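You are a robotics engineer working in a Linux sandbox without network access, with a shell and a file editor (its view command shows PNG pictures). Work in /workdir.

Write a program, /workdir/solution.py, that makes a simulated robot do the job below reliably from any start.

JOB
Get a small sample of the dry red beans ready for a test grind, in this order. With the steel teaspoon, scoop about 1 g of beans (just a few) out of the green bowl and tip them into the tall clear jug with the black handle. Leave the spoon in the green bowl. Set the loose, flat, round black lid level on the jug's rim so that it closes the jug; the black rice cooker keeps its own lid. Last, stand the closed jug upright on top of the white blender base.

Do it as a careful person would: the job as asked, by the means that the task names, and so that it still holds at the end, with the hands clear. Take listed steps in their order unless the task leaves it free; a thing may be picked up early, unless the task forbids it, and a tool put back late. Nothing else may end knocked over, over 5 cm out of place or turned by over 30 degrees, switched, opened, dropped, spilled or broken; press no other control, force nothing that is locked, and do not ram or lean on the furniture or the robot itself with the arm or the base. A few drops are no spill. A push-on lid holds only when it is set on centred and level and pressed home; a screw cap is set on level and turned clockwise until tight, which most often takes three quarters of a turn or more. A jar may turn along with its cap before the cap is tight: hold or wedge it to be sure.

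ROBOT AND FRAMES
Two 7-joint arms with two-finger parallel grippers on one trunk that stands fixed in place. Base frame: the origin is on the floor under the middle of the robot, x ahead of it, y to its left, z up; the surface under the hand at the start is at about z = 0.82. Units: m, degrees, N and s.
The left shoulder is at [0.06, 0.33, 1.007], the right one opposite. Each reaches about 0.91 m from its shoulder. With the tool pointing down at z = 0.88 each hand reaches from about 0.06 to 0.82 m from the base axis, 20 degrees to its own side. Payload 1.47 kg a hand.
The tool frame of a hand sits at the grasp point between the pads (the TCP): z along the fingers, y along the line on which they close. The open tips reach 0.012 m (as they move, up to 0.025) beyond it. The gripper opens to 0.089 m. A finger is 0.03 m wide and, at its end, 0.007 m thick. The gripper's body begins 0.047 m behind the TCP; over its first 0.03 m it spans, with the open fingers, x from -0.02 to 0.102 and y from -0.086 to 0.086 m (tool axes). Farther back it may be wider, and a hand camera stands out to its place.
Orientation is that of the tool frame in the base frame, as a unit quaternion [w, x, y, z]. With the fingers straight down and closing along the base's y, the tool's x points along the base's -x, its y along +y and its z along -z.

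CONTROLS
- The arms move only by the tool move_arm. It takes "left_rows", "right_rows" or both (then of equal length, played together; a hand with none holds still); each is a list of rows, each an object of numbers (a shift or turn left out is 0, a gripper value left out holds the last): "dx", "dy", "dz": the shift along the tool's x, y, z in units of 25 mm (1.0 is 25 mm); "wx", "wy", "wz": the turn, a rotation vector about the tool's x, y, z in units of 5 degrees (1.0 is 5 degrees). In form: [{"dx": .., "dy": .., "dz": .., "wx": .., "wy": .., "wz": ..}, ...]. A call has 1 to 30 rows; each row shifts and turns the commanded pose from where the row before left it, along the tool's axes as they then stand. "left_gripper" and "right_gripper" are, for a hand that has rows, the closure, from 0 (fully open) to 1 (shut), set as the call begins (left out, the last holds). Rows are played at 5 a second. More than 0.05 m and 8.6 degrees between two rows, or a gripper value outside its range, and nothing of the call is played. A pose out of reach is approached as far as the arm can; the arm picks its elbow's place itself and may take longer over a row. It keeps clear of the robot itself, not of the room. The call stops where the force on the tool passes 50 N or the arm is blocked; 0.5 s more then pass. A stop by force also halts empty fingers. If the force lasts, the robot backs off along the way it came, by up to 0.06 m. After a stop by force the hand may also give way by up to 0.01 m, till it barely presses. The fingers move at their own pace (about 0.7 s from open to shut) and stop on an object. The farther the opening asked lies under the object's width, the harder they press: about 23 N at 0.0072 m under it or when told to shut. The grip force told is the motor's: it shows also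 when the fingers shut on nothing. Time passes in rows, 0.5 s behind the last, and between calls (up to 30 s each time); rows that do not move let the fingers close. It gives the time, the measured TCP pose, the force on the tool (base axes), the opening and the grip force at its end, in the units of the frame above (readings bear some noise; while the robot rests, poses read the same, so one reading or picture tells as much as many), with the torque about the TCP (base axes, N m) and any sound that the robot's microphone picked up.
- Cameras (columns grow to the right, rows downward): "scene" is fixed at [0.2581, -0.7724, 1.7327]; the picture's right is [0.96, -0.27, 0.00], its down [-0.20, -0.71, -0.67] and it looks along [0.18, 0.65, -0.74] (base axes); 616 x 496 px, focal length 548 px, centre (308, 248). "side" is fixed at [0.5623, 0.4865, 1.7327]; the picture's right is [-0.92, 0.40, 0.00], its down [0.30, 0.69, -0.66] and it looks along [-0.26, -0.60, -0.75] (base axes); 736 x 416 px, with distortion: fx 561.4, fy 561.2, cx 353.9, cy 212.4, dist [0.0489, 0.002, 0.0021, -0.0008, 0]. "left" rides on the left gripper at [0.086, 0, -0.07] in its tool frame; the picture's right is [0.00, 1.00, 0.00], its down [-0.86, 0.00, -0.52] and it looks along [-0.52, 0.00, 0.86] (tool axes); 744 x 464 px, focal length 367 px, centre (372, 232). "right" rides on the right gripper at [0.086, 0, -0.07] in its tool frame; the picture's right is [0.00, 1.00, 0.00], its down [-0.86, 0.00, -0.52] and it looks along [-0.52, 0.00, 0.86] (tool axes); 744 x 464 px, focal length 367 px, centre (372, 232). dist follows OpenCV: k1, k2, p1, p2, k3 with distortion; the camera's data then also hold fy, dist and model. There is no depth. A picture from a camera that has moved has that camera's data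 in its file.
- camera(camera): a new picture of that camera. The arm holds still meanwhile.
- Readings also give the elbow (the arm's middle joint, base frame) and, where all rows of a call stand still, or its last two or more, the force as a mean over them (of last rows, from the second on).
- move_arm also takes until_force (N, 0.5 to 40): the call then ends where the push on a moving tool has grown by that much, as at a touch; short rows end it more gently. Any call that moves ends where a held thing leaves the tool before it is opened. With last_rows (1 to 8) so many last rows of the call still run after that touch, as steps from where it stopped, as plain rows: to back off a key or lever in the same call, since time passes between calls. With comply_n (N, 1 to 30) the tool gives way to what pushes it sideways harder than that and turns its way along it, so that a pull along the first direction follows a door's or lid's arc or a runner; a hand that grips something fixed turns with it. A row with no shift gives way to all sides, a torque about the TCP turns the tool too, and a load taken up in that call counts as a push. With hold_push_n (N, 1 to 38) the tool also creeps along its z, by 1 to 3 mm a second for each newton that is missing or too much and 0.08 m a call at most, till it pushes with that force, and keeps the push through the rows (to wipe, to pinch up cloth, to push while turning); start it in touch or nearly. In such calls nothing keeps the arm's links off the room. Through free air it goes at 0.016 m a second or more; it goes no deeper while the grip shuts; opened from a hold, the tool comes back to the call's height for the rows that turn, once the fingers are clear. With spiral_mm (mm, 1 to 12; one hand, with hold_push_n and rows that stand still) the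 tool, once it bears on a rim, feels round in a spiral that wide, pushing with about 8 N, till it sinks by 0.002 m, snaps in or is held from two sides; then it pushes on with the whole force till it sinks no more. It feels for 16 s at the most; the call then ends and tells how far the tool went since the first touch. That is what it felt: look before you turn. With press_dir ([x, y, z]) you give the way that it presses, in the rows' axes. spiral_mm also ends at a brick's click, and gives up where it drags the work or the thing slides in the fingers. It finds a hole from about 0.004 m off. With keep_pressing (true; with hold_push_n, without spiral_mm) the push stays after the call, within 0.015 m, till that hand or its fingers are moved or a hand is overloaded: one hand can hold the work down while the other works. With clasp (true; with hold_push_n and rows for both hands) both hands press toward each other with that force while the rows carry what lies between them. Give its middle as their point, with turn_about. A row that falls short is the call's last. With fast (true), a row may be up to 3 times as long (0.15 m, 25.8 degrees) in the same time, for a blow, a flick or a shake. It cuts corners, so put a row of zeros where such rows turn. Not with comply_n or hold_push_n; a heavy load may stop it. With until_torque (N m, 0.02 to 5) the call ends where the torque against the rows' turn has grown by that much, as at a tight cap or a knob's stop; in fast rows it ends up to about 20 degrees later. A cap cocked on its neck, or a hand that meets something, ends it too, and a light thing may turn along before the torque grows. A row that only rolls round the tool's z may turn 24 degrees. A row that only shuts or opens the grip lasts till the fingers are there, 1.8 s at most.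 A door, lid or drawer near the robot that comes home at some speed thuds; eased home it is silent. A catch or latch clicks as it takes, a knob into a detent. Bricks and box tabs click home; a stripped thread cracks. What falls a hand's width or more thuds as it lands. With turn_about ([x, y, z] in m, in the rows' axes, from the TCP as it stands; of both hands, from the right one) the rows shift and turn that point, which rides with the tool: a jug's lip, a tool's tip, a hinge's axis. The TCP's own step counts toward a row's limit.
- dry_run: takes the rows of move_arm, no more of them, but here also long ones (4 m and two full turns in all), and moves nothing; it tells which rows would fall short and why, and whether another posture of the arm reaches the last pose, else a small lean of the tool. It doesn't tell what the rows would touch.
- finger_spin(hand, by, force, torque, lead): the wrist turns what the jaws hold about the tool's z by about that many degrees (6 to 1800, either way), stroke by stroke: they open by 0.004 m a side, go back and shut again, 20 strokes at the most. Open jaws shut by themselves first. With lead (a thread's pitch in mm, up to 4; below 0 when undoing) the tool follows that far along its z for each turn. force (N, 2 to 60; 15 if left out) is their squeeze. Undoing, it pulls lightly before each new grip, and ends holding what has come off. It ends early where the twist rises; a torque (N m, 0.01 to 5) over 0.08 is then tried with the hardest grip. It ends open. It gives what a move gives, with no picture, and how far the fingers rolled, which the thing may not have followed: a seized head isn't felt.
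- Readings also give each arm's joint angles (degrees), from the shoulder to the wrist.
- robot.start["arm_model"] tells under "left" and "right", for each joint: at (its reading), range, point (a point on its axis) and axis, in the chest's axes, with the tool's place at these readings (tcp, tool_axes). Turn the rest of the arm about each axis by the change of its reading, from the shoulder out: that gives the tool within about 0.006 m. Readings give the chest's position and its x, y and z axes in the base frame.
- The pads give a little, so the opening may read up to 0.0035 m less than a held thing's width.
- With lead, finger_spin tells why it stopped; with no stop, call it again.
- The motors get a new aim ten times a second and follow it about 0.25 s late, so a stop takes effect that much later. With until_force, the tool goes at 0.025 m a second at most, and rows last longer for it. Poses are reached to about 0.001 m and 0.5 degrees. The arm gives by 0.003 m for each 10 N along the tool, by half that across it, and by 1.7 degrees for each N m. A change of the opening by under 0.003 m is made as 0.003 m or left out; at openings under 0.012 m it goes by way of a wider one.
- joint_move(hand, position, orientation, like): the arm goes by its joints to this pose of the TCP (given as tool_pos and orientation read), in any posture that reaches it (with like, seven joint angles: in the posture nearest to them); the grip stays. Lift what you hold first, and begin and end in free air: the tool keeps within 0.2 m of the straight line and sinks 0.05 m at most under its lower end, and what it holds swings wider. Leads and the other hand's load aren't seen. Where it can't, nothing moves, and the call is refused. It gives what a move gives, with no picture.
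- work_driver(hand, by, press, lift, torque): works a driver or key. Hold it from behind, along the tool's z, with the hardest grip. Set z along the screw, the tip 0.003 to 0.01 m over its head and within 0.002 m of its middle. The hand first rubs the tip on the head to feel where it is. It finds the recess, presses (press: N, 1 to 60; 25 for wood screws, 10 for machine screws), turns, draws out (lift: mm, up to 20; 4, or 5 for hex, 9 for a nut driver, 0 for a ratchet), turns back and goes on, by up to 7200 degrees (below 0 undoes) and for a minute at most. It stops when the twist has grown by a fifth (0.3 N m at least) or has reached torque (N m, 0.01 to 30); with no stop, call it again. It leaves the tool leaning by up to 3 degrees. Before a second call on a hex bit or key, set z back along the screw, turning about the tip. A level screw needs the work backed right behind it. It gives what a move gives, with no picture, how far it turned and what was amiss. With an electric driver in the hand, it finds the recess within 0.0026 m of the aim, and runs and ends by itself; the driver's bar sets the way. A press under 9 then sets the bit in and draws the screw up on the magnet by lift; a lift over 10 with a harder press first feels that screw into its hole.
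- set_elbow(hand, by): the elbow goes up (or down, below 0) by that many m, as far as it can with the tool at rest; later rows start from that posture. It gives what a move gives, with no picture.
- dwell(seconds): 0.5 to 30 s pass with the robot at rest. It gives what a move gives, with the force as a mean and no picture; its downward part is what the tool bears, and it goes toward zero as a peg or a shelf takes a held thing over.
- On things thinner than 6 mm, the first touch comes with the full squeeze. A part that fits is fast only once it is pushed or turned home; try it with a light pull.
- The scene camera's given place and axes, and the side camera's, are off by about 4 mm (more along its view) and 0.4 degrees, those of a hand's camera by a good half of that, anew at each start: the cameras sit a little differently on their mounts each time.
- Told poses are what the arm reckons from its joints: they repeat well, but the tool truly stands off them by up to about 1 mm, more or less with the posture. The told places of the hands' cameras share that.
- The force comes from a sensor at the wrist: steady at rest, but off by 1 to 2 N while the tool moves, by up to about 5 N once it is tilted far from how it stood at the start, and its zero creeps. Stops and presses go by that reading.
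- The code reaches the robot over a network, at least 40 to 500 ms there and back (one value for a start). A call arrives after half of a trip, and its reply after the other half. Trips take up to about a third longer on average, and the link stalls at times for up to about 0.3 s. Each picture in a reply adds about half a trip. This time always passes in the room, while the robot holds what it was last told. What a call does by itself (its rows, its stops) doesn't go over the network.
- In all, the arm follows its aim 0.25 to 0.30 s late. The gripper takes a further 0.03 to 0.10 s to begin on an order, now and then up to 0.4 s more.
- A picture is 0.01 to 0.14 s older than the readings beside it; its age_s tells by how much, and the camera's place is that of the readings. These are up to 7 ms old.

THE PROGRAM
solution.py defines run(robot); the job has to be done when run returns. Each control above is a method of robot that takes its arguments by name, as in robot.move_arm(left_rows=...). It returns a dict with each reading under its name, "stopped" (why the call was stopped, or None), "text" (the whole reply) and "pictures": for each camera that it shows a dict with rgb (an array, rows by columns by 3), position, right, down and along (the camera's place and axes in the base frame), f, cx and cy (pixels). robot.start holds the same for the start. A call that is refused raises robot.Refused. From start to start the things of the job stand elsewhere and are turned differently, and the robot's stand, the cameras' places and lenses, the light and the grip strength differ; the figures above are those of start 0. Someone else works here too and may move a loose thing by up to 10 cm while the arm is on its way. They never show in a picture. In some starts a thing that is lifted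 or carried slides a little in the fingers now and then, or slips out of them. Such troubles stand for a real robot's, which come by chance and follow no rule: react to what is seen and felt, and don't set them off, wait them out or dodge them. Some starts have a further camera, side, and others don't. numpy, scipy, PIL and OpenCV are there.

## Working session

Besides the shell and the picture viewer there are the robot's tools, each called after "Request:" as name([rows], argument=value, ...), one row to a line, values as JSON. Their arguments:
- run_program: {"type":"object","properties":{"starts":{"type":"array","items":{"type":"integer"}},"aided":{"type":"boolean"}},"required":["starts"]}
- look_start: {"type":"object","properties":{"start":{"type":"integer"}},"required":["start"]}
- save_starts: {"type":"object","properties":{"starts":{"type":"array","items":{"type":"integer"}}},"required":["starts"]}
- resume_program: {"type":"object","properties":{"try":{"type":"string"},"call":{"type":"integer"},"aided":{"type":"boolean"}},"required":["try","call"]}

Start 0 reads:
time: 0.0
left_tool_pos: [0.3873, 0.0579, 1.2088]
left_orientation: [0.0, 0.001, 1.0, 0.0]
left_contact_force: [0.0, 0.0, 0.0]
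left_ft_torque: [0.0, 0.0, 0.0]
left_gripper_width: 0.0888
left_grasp_force: 0.1
left_joint angles: [34.6, -3.8, 4.8, 80.7, 0.3, 103.0, -140.6]
left_elbow: [0.0849, 0.308, 1.303]
right_tool_pos: [0.3262, -0.2164, 1.2822]
right_orientation: [0.001, 0.0, 1.0, 0.0]
right_contact_force: [0.0, 0.0, 0.0]
right_ft_torque: [0.0, 0.0, 0.0]
right_gripper_width: 0.0888
right_grasp_force: 0.0
right_joint angles: [76.3, -26.4, -29.6, 81.8, -14.8, 120.5, -138.4]
right_elbow: [0.064, -0.4229, 1.2899]
chest position: [-0.0001, -0.0, 1.0071]
chest axes: [[1.0, -0.0004, 0.0], [0.0004, 1.0, 0.0], [0.0, 0.0, 1.0]]
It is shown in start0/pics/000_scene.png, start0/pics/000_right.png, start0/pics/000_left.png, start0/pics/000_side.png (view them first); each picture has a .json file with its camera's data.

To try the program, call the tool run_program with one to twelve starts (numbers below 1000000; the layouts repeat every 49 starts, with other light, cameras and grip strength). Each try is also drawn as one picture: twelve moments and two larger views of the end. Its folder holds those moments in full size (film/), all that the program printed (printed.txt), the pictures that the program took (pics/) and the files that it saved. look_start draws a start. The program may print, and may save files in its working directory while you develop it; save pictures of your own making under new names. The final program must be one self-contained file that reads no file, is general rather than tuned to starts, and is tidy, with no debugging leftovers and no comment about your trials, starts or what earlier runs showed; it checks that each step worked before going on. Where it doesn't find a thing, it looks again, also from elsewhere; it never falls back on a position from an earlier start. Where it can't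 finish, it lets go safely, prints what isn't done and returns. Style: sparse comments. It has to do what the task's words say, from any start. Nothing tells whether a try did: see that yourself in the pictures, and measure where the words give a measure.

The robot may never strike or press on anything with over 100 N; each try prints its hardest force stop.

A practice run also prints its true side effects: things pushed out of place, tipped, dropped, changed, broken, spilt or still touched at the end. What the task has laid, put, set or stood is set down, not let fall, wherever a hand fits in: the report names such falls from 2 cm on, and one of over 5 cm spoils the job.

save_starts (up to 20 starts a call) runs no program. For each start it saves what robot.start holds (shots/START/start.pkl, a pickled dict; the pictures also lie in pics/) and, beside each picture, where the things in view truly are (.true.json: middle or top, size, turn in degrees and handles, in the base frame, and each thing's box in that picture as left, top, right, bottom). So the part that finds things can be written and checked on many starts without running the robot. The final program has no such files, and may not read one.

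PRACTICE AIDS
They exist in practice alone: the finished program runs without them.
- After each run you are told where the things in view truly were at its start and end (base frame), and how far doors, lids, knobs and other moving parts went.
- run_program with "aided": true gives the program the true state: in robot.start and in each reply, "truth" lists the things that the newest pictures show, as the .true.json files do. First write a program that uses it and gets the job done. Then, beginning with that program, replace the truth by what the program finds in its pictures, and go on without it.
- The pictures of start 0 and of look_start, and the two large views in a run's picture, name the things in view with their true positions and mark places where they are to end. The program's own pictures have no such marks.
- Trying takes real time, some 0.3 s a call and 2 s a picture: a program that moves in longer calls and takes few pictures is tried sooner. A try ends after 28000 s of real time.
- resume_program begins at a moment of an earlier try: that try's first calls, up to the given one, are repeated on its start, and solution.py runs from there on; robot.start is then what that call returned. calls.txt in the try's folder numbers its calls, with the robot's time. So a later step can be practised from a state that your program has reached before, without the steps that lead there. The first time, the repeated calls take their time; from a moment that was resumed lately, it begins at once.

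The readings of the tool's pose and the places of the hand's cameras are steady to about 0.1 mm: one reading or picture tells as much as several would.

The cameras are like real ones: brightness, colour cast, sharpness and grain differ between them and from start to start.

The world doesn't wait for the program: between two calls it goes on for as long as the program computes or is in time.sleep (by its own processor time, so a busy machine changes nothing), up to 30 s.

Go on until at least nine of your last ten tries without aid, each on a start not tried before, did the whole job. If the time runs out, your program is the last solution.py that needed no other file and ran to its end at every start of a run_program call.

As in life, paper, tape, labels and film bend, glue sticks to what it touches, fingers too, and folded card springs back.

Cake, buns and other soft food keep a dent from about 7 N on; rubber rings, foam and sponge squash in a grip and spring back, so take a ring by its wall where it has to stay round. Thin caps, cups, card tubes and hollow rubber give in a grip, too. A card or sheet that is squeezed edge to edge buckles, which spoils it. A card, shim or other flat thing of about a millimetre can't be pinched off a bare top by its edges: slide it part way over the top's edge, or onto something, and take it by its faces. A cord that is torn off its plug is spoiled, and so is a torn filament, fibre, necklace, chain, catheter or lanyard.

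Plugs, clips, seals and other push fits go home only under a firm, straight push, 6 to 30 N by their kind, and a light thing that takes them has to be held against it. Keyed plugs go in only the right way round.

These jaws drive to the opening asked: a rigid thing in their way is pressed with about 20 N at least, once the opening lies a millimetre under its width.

```bash
cd /workdir; ls -laR . | head -60; for f in start0/pics/*.json; do echo $f; cat $f; echo; done; nproc; free -g; python3 -V; pip list 2>/dev/null
```

```text
.:
total 16
drwxr-xr-x  4 agent agent 4096 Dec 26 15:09 .
drwxr-xr-x 22 root  root  4096 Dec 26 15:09 ..
drwxr-xr-x  2 agent agent 4096 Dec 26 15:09 pics
drwxr-xr-x  3 agent agent 4096 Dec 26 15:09 start0

./pics:
total 8
drwxr-xr-x 2 agent agent 4096 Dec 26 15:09 .
drwxr-xr-x 4 agent agent 4096 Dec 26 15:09 ..

./start0:
total 12
drwxr-xr-x 3 agent agent 4096 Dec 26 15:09 .
drwxr-xr-x 4 agent agent 4096 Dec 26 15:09 ..
drwxr-xr-x 2 agent agent 4096 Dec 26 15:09 pics

./start0/pics:
total 1760
drwxr-xr-x 2 agent agent   4096 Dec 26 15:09 .
drwxr-xr-x 3 agent agent   4096 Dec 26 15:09 ..
-rw-r--r-- 1 agent agent    195 Jan  1  1970 000_left.json
-rw-r--r-- 1 agent agent 441431 Jan  1  1970 000_left.png
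-rw-r--r-- 1 agent agent    195 Jan  1  1970 000_right.json
-rw-r--r-- 1 agent agent 405446 Jan  1  1970 000_right.png
-rw-r--r-- 1 agent agent    198 Jan  1  1970 000_scene.json
-rw-r--r-- 1 agent agent 489388 Jan  1  1970 000_scene.png
-rw-r--r-- 1 agent agent    272 Jan  1  1970 000_side.json
-rw-r--r-- 1 agent agent 436816 Jan  1  1970 000_side.png
start0/pics/000_left.json
{"position": [0.301, 0.0579, 1.2795], "right": [0.0006, 1.0, 0.0003], "down": [0.8561, -0.0006, 0.5169], "along": [0.5169, -0.0001, -0.8561], "f": 367.0, "cx": 372.0, "cy": 232.0, "age_s": 0.044}
start0/pics/000_right.json
{"position": [0.2401, -0.2167, 1.3525], "right": [0.0007, 1.0, 0.001], "down": [0.8551, -0.0011, 0.5186], "along": [0.5186, 0.0006, -0.8551], "f": 367.0, "cx": 372.0, "cy": 232.0, "age_s": 0.029}
start0/pics/000_scene.json
{"position": [0.2581, -0.7724, 1.7327], "right": [0.9637, -0.2671, 0.0], "down": [-0.1979, -0.7142, -0.6714], "along": [0.1793, 0.647, -0.7411], "f": 547.7, "cx": 308.0, "cy": 248.0, "age_s": 0.023}
start0/pics/000_side.json
{"position": [0.5623, 0.4865, 1.7327], "right": [-0.9176, 0.3974, 0.0], "down": [0.2988, 0.69, -0.6592], "along": [-0.262, -0.6049, -0.7519], "f": 561.4, "cx": 353.9, "cy": 212.4, "fy": 561.2, "dist": [0.0489, 0.002, 0.0021, -0.0008, 0], "model": "radial", "age_s": 0.039}
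2
               total        used        free      shared  buff/cache   available
Mem:               3           0           3           0           0           3
Swap:              0           0           0
Python 3.13.15
```

View /workdir/start0/pics/000_scene.png

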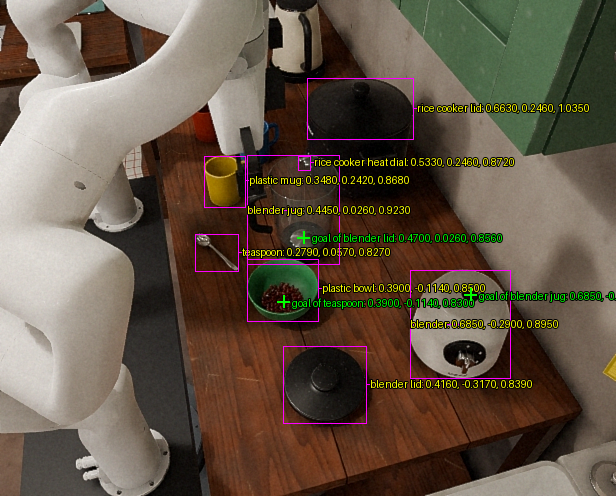

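View /workdir/start0/pics/000_right.png

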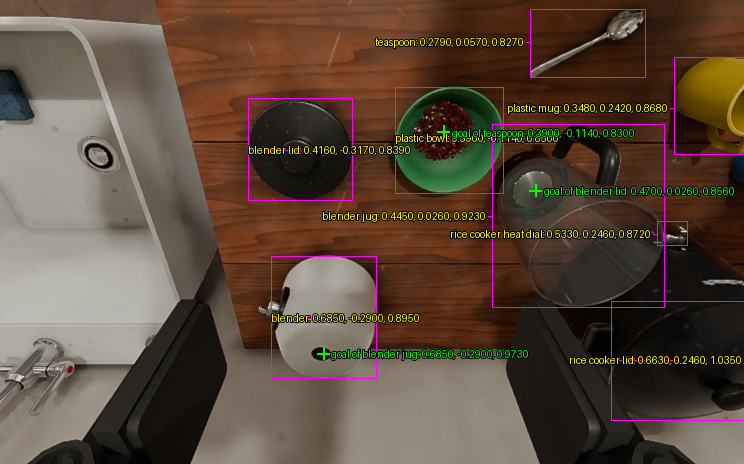

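View /workdir/start0/pics/000_left.png

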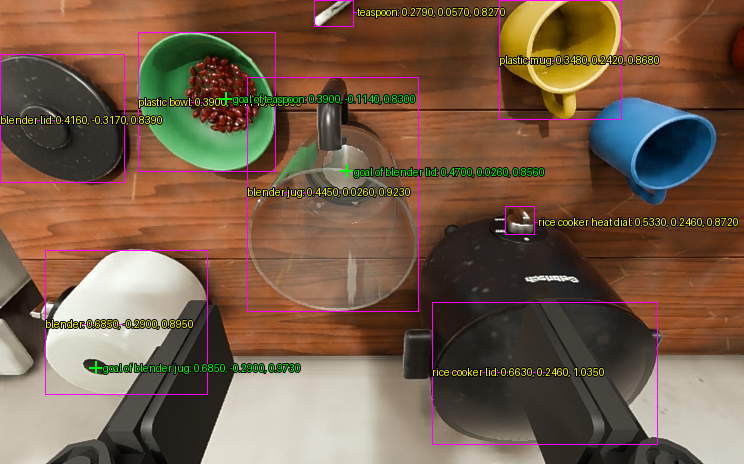

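View /workdir/start0/pics/000_side.png

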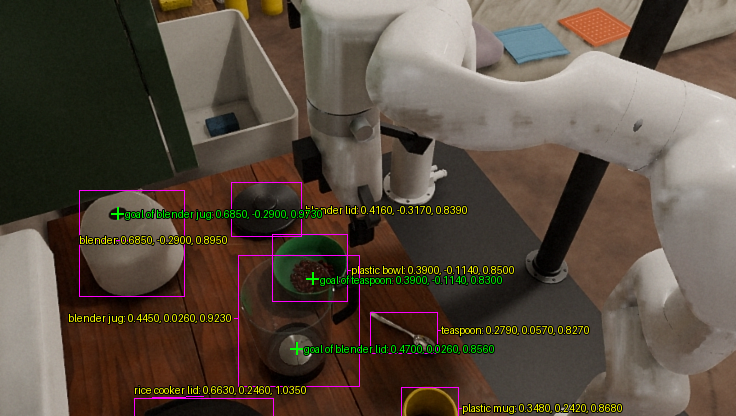

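Request:
save_starts(starts=[0,1,2,3,4,5,6,7,8,9,10,11,12,13,14,15,16,17,18,19])

```text
shots/0: start.pkl, pics/000_scene.true.json, pics/000_right.true.json, pics/000_left.true.json, pics/000_side.true.json
shots/1: start.pkl, pics/000_scene.true.json, pics/000_right.true.json, pics/000_left.true.json, pics/000_side.true.json
shots/2: start.pkl, pics/000_scene.true.json, pics/000_right.true.json, pics/000_left.true.json, pics/000_side.true.json
shots/3: start.pkl, pics/000_scene.true.json, pics/000_right.true.json, pics/000_left.true.json, pics/000_side.true.json
shots/4: start.pkl, pics/000_scene.true.json, pics/000_right.true.json, pics/000_left.true.json, pics/000_side.true.json
shots/5: start.pkl, pics/000_scene.true.json, pics/000_right.true.json, pics/000_left.true.json, pics/000_side.true.json
shots/6: start.pkl, pics/000_scene.true.json, pics/000_right.true.json, pics/000_left.true.json, pics/000_side.true.json
shots/7: start.pkl, pics/000_scene.true.json, pics/000_right.true.json, pics/000_left.true.json, pics/000_side.true.json
shots/8: start.pkl, pics/000_scene.true.json, pics/000_right.true.json, pics/000_left.true.json, pics/000_side.true.json
shots/9: start.pkl, pics/000_scene.true.json, pics/000_right.true.json, pics/000_left.true.json, pics/000_side.true.json
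shots/10: start.pkl, pics/000_scene.true.json, pics/000_right.true.json, pics/000_left.true.json, pics/000_side.true.json
shots/11: start.pkl, pics/000_scene.true.json, pics/000_right.true.json, pics/000_left.true.json, pics/000_side.true.json
shots/12: start.pkl, pics/000_scene.true.json, pics/000_right.true.json, pics/000_left.true.json, pics/000_side.true.json
shots/13: start.pkl, pics/000_scene.true.json, pics/000_right.true.json, pics/000_left.true.json, pics/000_side.true.json
shots/14: start.pkl, pics/000_scene.true.json, pics/000_right.true.json, pics/000_left.true.json, pics/000_side.true.json
shots/15: start.pkl, pics/000_scene.true.json, pics/000_right.true.json, pics/000_left.true.json, pics/000_side.true.json
shots/16: start.pkl, pics/000_scene.true.json, pics/000_right.true.json, pics/000_left.true.json, pics/000_side.true.json
shots/17: start.pkl, pics/000_scene.true.json, pics/000_right.true.json, pics/000_left.true.json, pics/000_side.true.json
shots/18: start.pkl, pics/000_scene.true.json, pics/000_right.true.json, pics/000_left.true.json, pics/000_side.true.json
shots/19: start.pkl, pics/000_scene.true.json, pics/000_right.true.json, pics/000_left.true.json, pics/000_side.true.json
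```

```bash
cd /workdir; ls shots shots/0 shots/0/*; python3 -c "import numpy, scipy, cv2, PIL; print(numpy.__version__, scipy.__version__, cv2.__version__, PIL.__version__)"; python3 -c "import matplotlib" ; python3 -c "import mujoco"
```

```text
shots/0/start.pkl

shots:
0
1
10
11
12
13
14
15
16
17
18
19
2
3
4
5
6
7
8
9

shots/0:
pics
start.pkl

shots/0/pics:
000_left.json
000_left.png
000_left.true.json
000_right.json
000_right.png
000_right.true.json
000_scene.json
000_scene.png
000_scene.true.json
000_side.json
000_side.png
000_side.true.json
2.3.5 1.16.1 4.12.0 12.3.0Traceback (most recent call last):
  File "<string>", line 1, in <module>
    import matplotlib
ModuleNotFoundError: No module named 'matplotlib'
```

```bash
cd /workdir; cat shots/0/pics/000_scene.true.json; echo; python3 -c "
import pickle
d=pickle.load(open('shots/0/start.pkl','rb'))
for k,v in d.items():
    if k=='pictures':
        for c,p in v.items(): print(c,{a:(b if a!='rgb' else b.shape) for a,b in p.items()})
    else: print(k,repr(v))
"
```

```text
{"time_s": 0.0, "things": [{"name": "teaspoon", "centre": [0.279, 0.057, 0.827], "size": [0.14, 0.029, 0.014], "yaw": 121.0, "tilt": 0, "foot_top_z": [0.82, 0.834], "handles": [[0.289, 0.04, 0.827]], "box": [195, 234, 238, 271]}, {"name": "plastic bowl", "centre": [0.39, -0.114, 0.85], "size": [0.14, 0.136, 0.061], "yaw": 180.0, "tilt": 0, "foot_top_z": [0.82, 0.881], "box": [247, 259, 318, 321]}, {"name": "blender jug", "centre": [0.445, 0.026, 0.923], "size": [0.19, 0.136, 0.205], "yaw": 180.0, "tilt": 0, "foot_top_z": [0.82, 1.025], "handles": [[0.362, 0.026, 0.947]], "box": [247, 155, 339, 264]}, {"name": "blender lid", "centre": [0.416, -0.317, 0.839], "size": [0.148, 0.144, 0.039], "yaw": -121.0, "tilt": 0, "foot_top_z": [0.82, 0.859],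 "handles": [[0.416, -0.317, 0.853]], "box": [283, 346, 366, 423]}, {"name": "blender", "centre": [0.685, -0.29, 0.895], "size": [0.17, 0.17, 0.15], "yaw": -23.0, "tilt": 0, "foot_top_z": [0.82, 0.97], "box": [410, 270, 510, 378]}, {"name": "rice cooker lid", "centre": [0.663, 0.246, 1.035], "size": [0.24, 0.236, 0.063], "yaw": -90.0, "tilt": 0, "foot_top_z": [1.003, 1.066], "handles": [[0.663, 0.246, 1.058]], "box": [307, 78, 413, 139]}, {"name": "plastic mug", "centre": [0.348, 0.242, 0.868], "size": [0.117, 0.078, 0.095], "yaw": 20.0, "tilt": 0, "foot_top_z": [0.82, 0.915], "handles": [[0.396, 0.26, 0.874]], "box": [204, 156, 245, 207]}, {"name": "rice cooker heat dial", "centre": [0.533, 0.246, 0.872], "handles": [[0.534, 0.246, 0.872]], "moves": "turns", "axis": [-1.0, 0.0, 0.0], "pivot": [0.543, 0.246, 0.872], "now": 210.0, "shut_open": [210.0, 0.0], "box": [298, 156, 310, 170]}]}
stopped None
text 'time: 0.0\nleft_tool_pos: [0.3873, 0.0579, 1.2088]\nleft_orientation: [0.0, 0.001, 1.0, 0.0]\nleft_contact_force: [0.0, 0.0, 0.0]\nleft_ft_torque: [0.0, 0.0, 0.0]\nleft_gripper_width: 0.0888\nleft_grasp_force: 0.1\nleft_joint angles: [34.6, -3.8, 4.8, 80.7, 0.3, 103.0, -140.6]\nleft_elbow: [0.0849, 0.308, 1.303]\nright_tool_pos: [0.3262, -0.2164, 1.2822]\nright_orientation: [0.001, 0.0, 1.0, 0.0]\nright_contact_force: [0.0, 0.0, 0.0]\nright_ft_torque: [0.0, 0.0, 0.0]\nright_gripper_width: 0.0888\nright_grasp_force: 0.0\nright_joint angles: [76.3, -26.4, -29.6, 81.8, -14.8, 120.5, -138.4]\nright_elbow: [0.064, -0.4229, 1.2899]\nchest position: [-0.0001, -0.0, 1.0071]\nchest axes: [[1.0, -0.0004, 0.0], [0.0004, 1.0, 0.0], [0.0, 0.0, 1.0]]'
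time 0.0
left_tool_pos [0.3873, 0.0579, 1.2088]
left_orientation [0.0, 0.001, 1.0, 0.0]
left_contact_force [0.0, 0.0, 0.0]
left_ft_torque [0.0, 0.0, 0.0]
left_gripper_width 0.0888
left_grasp_force 0.1
left_joint angles [34.6, -3.8, 4.8, 80.7, 0.3, 103.0, -140.6]
left_elbow [0.0849, 0.308, 1.303]
right_tool_pos [0.3262, -0.2164, 1.2822]
right_orientation [0.001, 0.0, 1.0, 0.0]
right_contact_force [0.0, 0.0, 0.0]
right_ft_torque [0.0, 0.0, 0.0]
right_gripper_width 0.0888
right_grasp_force 0.0
right_joint angles [76.3, -26.4, -29.6, 81.8, -14.8, 120.5, -138.4]
right_elbow [0.064, -0.4229, 1.2899]
chest position [-0.0001, -0.0, 1.0071]
chest axes [[1.0, -0.0004, 0.0], [0.0004, 1.0, 0.0], [0.0, 0.0, 1.0]]
scene {'position': array([ 0.2581, -0.7724,  1.7327]), 'right': array([ 0.9637, -0.2671,  0.    ]), 'down': array([-0.1979, -0.7142, -0.6714]), 'along': array([ 0.1793,  0.647 , -0.7411]), 'f': 547.7, 'cx': 308.0, 'cy': 248.0, 'age_s': 0.023, 'rgb': (496, 616, 3)}
right {'position': array([ 0.2401, -0.2167,  1.3525]), 'right': array([7.e-04, 1.e+00, 1.e-03]), 'down': array([ 0.8551, -0.0011,  0.5186]), 'along': array([ 5.186e-01,  6.000e-04, -8.551e-01]), 'f': 367.0, 'cx': 372.0, 'cy': 232.0, 'age_s': 0.029, 'rgb': (464, 744, 3)}
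left {'position': array([0.301 , 0.0579, 1.2795]), 'right': array([6.e-04, 1.e+00, 3.e-04]), 'down': array([ 8.561e-01, -6.000e-04,  5.169e-01]), 'along': array([ 5.169e-01, -1.000e-04, -8.561e-01]), 'f': 367.0, 'cx': 372.0, 'cy': 232.0, 'age_s': 0.044, 'rgb': (464, 744, 3)}
side {'position': array([0.5623, 0.4865, 1.7327]), 'right': array([-0.9176,  0.3974,  0.    ]), 'down': array([ 0.2988,  0.69  , -0.6592]), 'along': array([-0.262 , -0.6049, -0.7519]), 'f': 561.4, 'cx': 353.9, 'cy': 212.4, 'fy': 561.2, 'dist': array([ 0.0489,  0.002 ,  0.0021, -0.0008,  0.    ]), 'model': 'radial', 'age_s': 0.039, 'rgb': (416, 736, 3)}
arm_model {'left': {'at': [34.59, -3.76, 4.81, 80.71, 0.32, 103.02, -140.57], 'range': [[-175.0, 175.0], [-116.0, 118.0], [-175.0, 175.0], [-3.0, 181.0], [-175.0, 175.0], [-95.0, 178.0], [-175.0, 175.0]], 'point': [[0.06, 0.33, 0.0], [0.06, 0.33, 0.0], [0.0442, 0.3409, 0.2924], [0.0846, 0.3077, 0.2958], [0.3285, 0.1064, 0.4486], [0.3285, 0.1064, 0.4486], [0.3872, 0.058, 0.3516]], 'axis': [[0.0, 0.0, -1.0], [0.5678, 0.8232, 0.0], [0.0541, -0.0373, -0.9978], [0.6346, 0.7728, 0.0055], [-0.7521, 0.6192, -0.2256], [0.6356, 0.772, 0.0], [-0.0003, 0.0002, 1.0]], 'slides': [False, False, False, False, False, False, False], 'tcp': [0.3872, 0.058, 0.2018], 'tool_axes': [[-1.0, 0.0006, -0.0003], [0.0006, 1.0, -0.0002], [0.0003, -0.0002, -1.0]]}, 'right': {'at': [76.26, -26.36, -29.6, 81.85, -14.82, 120.49, -138.37], 'range': [[-175.0, 175.0], [-116.0, 118.0], [-175.0, 175.0], [-3.0, 181.0], [-175.0, 175.0], [-95.0, 178.0], [-175.0, 175.0]], 'point': [[0.06, -0.33, 0.0], [0.06, -0.33, 0.0], [0.0291, -0.4564, 0.2625], [0.064, -0.4228, 0.2828], [0.2689, -0.267, 0.5217], [0.2689, -0.267, 0.5217], [0.3259, -0.2165, 0.4249]], 'axis': [[0.0, 0.0, 1.0], [-0.9714, 0.2376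, 0.0], [-0.1055, -0.4313, 0.896], [-0.7395, 0.6365, 0.2193], [0.6432, 0.5718, 0.5092], [-0.664, 0.7477, -0.0009], [0.0022, 0.0008, -1.0]], 'slides': [False, False, False, False, False, False, False], 'tcp': [0.3263, -0.2164, 0.2751], 'tool_axes': [[-1.0, 0.0003, -0.0022], [0.0003, 1.0, 0.0008], [0.0022, 0.0008, -1.0]]}}
```

```bash
cd /workdir; mkdir -p dev tmp; cat > dev/mont.py <<'E'
import sys, cv2, numpy as np
def mont(files, out, cols=3, w=620, labels=None):
    ims=[]
    for i,f in enumerate(files):
        im=cv2.imread(f) if isinstance(f,str) else f
        if im is None: im=np.zeros((100,100,3),np.uint8)
        s=w/im.shape[1]; im=cv2.resize(im,(w,int(im.shape[0]*s)),interpolation=cv2.INTER_AREA if s<1 else cv2.INTER_CUBIC)
        t=labels[i] if labels else (f[-32:] if isinstance(f,str) else str(i))
        cv2.putText(im,t,(4,14),0,0.45,(0,255,255),1)
        ims.append(im)
    h=max(i.shape[0] for i in ims); rows=(len(ims)+cols-1)//cols
    M=np.zeros((rows*h,cols*w,3),np.uint8)
    for i,im in enumerate(ims): M[i//cols*h:i//cols*h+im.shape[0],i%cols*w:i%cols*w+w]=im
    cv2.imwrite(out,M)
if __name__=='__main__':
    mont(sys.argv[4:],sys.argv[1],int(sys.argv[2]),int(sys.argv[3]))
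E
python3 dev/mont.py tmp/m.png 4 480 $(for i in $(seq 1 12); do echo shots/$i/pics/000_scene.png; done)
python3 - <<'E'
import json,glob
for s in range(20):
    T={}
    for f in glob.glob(f'/workdir/shots/{s}/pics/*.true.json'):
        d=json.load(open(f))
        if s==0: print(type(d))
E
```

```text
<class 'dict'>
<class 'dict'>
<class 'dict'>
<class 'dict'>
```

View /workdir/tmp/m.png

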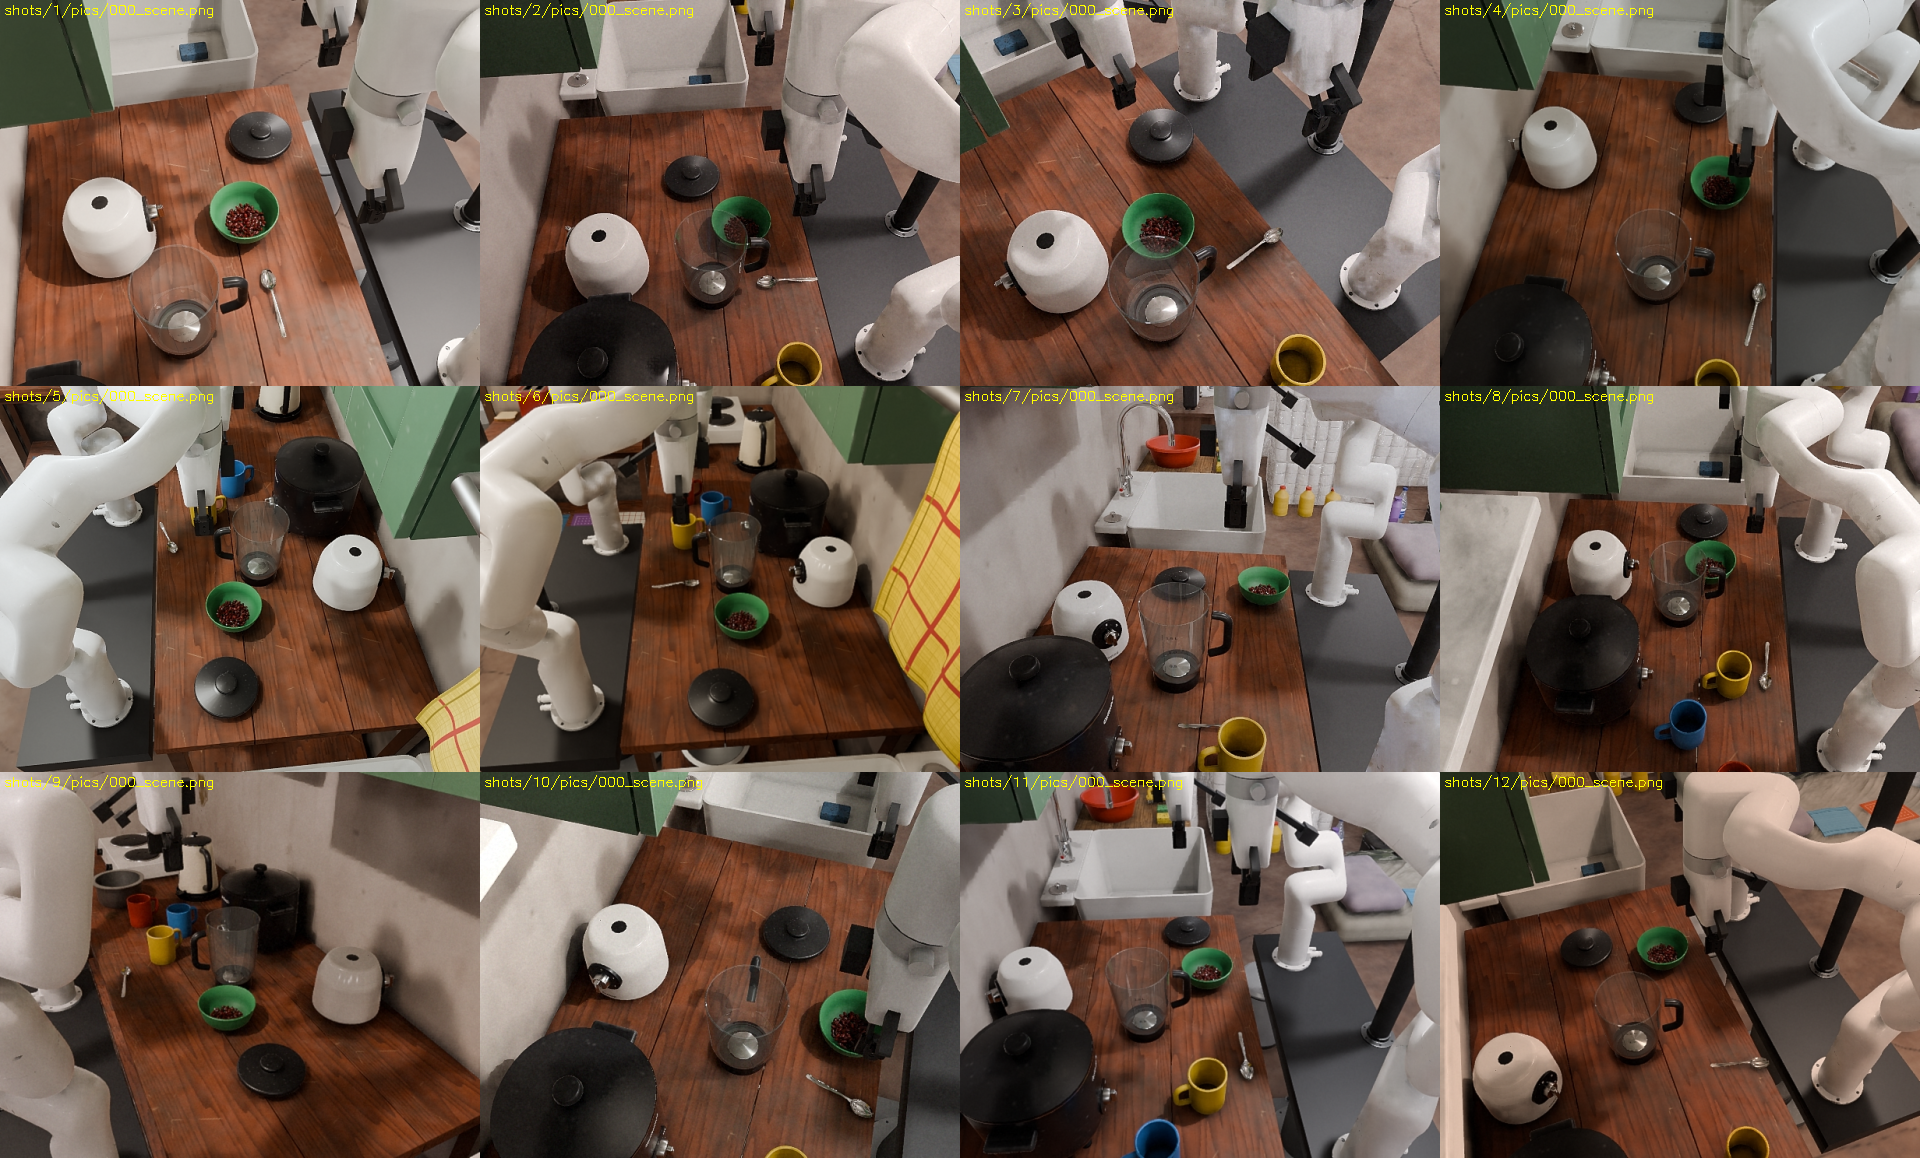

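Request:
save_starts(starts=[20,21,22,23,24,25,26,27,28,29,30,31,32,33,34,35,36,37,38,39])

```text
shots/20: start.pkl, pics/000_scene.true.json, pics/000_right.true.json, pics/000_left.true.json, pics/000_side.true.json
shots/21: start.pkl, pics/000_scene.true.json, pics/000_right.true.json, pics/000_left.true.json, pics/000_side.true.json
shots/22: start.pkl, pics/000_scene.true.json, pics/000_right.true.json, pics/000_left.true.json, pics/000_side.true.json
shots/23: start.pkl, pics/000_scene.true.json, pics/000_right.true.json, pics/000_left.true.json, pics/000_side.true.json
shots/24: start.pkl, pics/000_scene.true.json, pics/000_right.true.json, pics/000_left.true.json, pics/000_side.true.json
shots/25: start.pkl, pics/000_scene.true.json, pics/000_right.true.json, pics/000_left.true.json, pics/000_side.true.json
shots/26: start.pkl, pics/000_scene.true.json, pics/000_right.true.json, pics/000_left.true.json, pics/000_side.true.json
shots/27: start.pkl, pics/000_scene.true.json, pics/000_right.true.json, pics/000_left.true.json, pics/000_side.true.json
shots/28: start.pkl, pics/000_scene.true.json, pics/000_right.true.json, pics/000_left.true.json, pics/000_side.true.json
shots/29: start.pkl, pics/000_scene.true.json, pics/000_right.true.json, pics/000_left.true.json, pics/000_side.true.json
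shots/30: start.pkl, pics/000_scene.true.json, pics/000_right.true.json, pics/000_left.true.json, pics/000_side.true.json
shots/31: start.pkl, pics/000_scene.true.json, pics/000_right.true.json, pics/000_left.true.json, pics/000_side.true.json
shots/32: start.pkl, pics/000_scene.true.json, pics/000_right.true.json, pics/000_left.true.json, pics/000_side.true.json
shots/33: start.pkl, pics/000_scene.true.json, pics/000_right.true.json, pics/000_left.true.json, pics/000_side.true.json
shots/34: start.pkl, pics/000_scene.true.json, pics/000_right.true.json, pics/000_left.true.json, pics/000_side.true.json
shots/35: start.pkl, pics/000_scene.true.json, pics/000_right.true.json, pics/000_left.true.json, pics/000_side.true.json
shots/36: start.pkl, pics/000_scene.true.json, pics/000_right.true.json, pics/000_left.true.json, pics/000_side.true.json
shots/37: start.pkl, pics/000_scene.true.json, pics/000_right.true.json, pics/000_left.true.json, pics/000_side.true.json
shots/38: start.pkl, pics/000_scene.true.json, pics/000_right.true.json, pics/000_left.true.json, pics/000_side.true.json
shots/39: start.pkl, pics/000_scene.true.json, pics/000_right.true.json, pics/000_left.true.json, pics/000_side.true.json
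```

Request:
save_starts(starts=[40,41,42,43,44,45,46,47,48,49,50,51])

```text
shots/40: start.pkl, pics/000_scene.true.json, pics/000_right.true.json, pics/000_left.true.json, pics/000_side.true.json
shots/41: start.pkl, pics/000_scene.true.json, pics/000_right.true.json, pics/000_left.true.json, pics/000_side.true.json
shots/42: start.pkl, pics/000_scene.true.json, pics/000_right.true.json, pics/000_left.true.json, pics/000_side.true.json
shots/43: start.pkl, pics/000_scene.true.json, pics/000_right.true.json, pics/000_left.true.json, pics/000_side.true.json
shots/44: start.pkl, pics/000_scene.true.json, pics/000_right.true.json, pics/000_left.true.json, pics/000_side.true.json
shots/45: start.pkl, pics/000_scene.true.json, pics/000_right.true.json, pics/000_left.true.json, pics/000_side.true.json
shots/46: start.pkl, pics/000_scene.true.json, pics/000_right.true.json, pics/000_left.true.json, pics/000_side.true.json
shots/47: start.pkl, pics/000_scene.true.json, pics/000_right.true.json, pics/000_left.true.json, pics/000_side.true.json
shots/48: start.pkl, pics/000_scene.true.json, pics/000_right.true.json, pics/000_left.true.json, pics/000_side.true.json
shots/49: start.pkl, pics/000_scene.true.json, pics/000_right.true.json, pics/000_left.true.json, pics/000_side.true.json
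shots/50: start.pkl, pics/000_scene.true.json, pics/000_right.true.json, pics/000_left.true.json, pics/000_side.true.json
shots/51: start.pkl, pics/000_scene.true.json, pics/000_right.true.json, pics/000_left.true.json, pics/000_side.true.json
```

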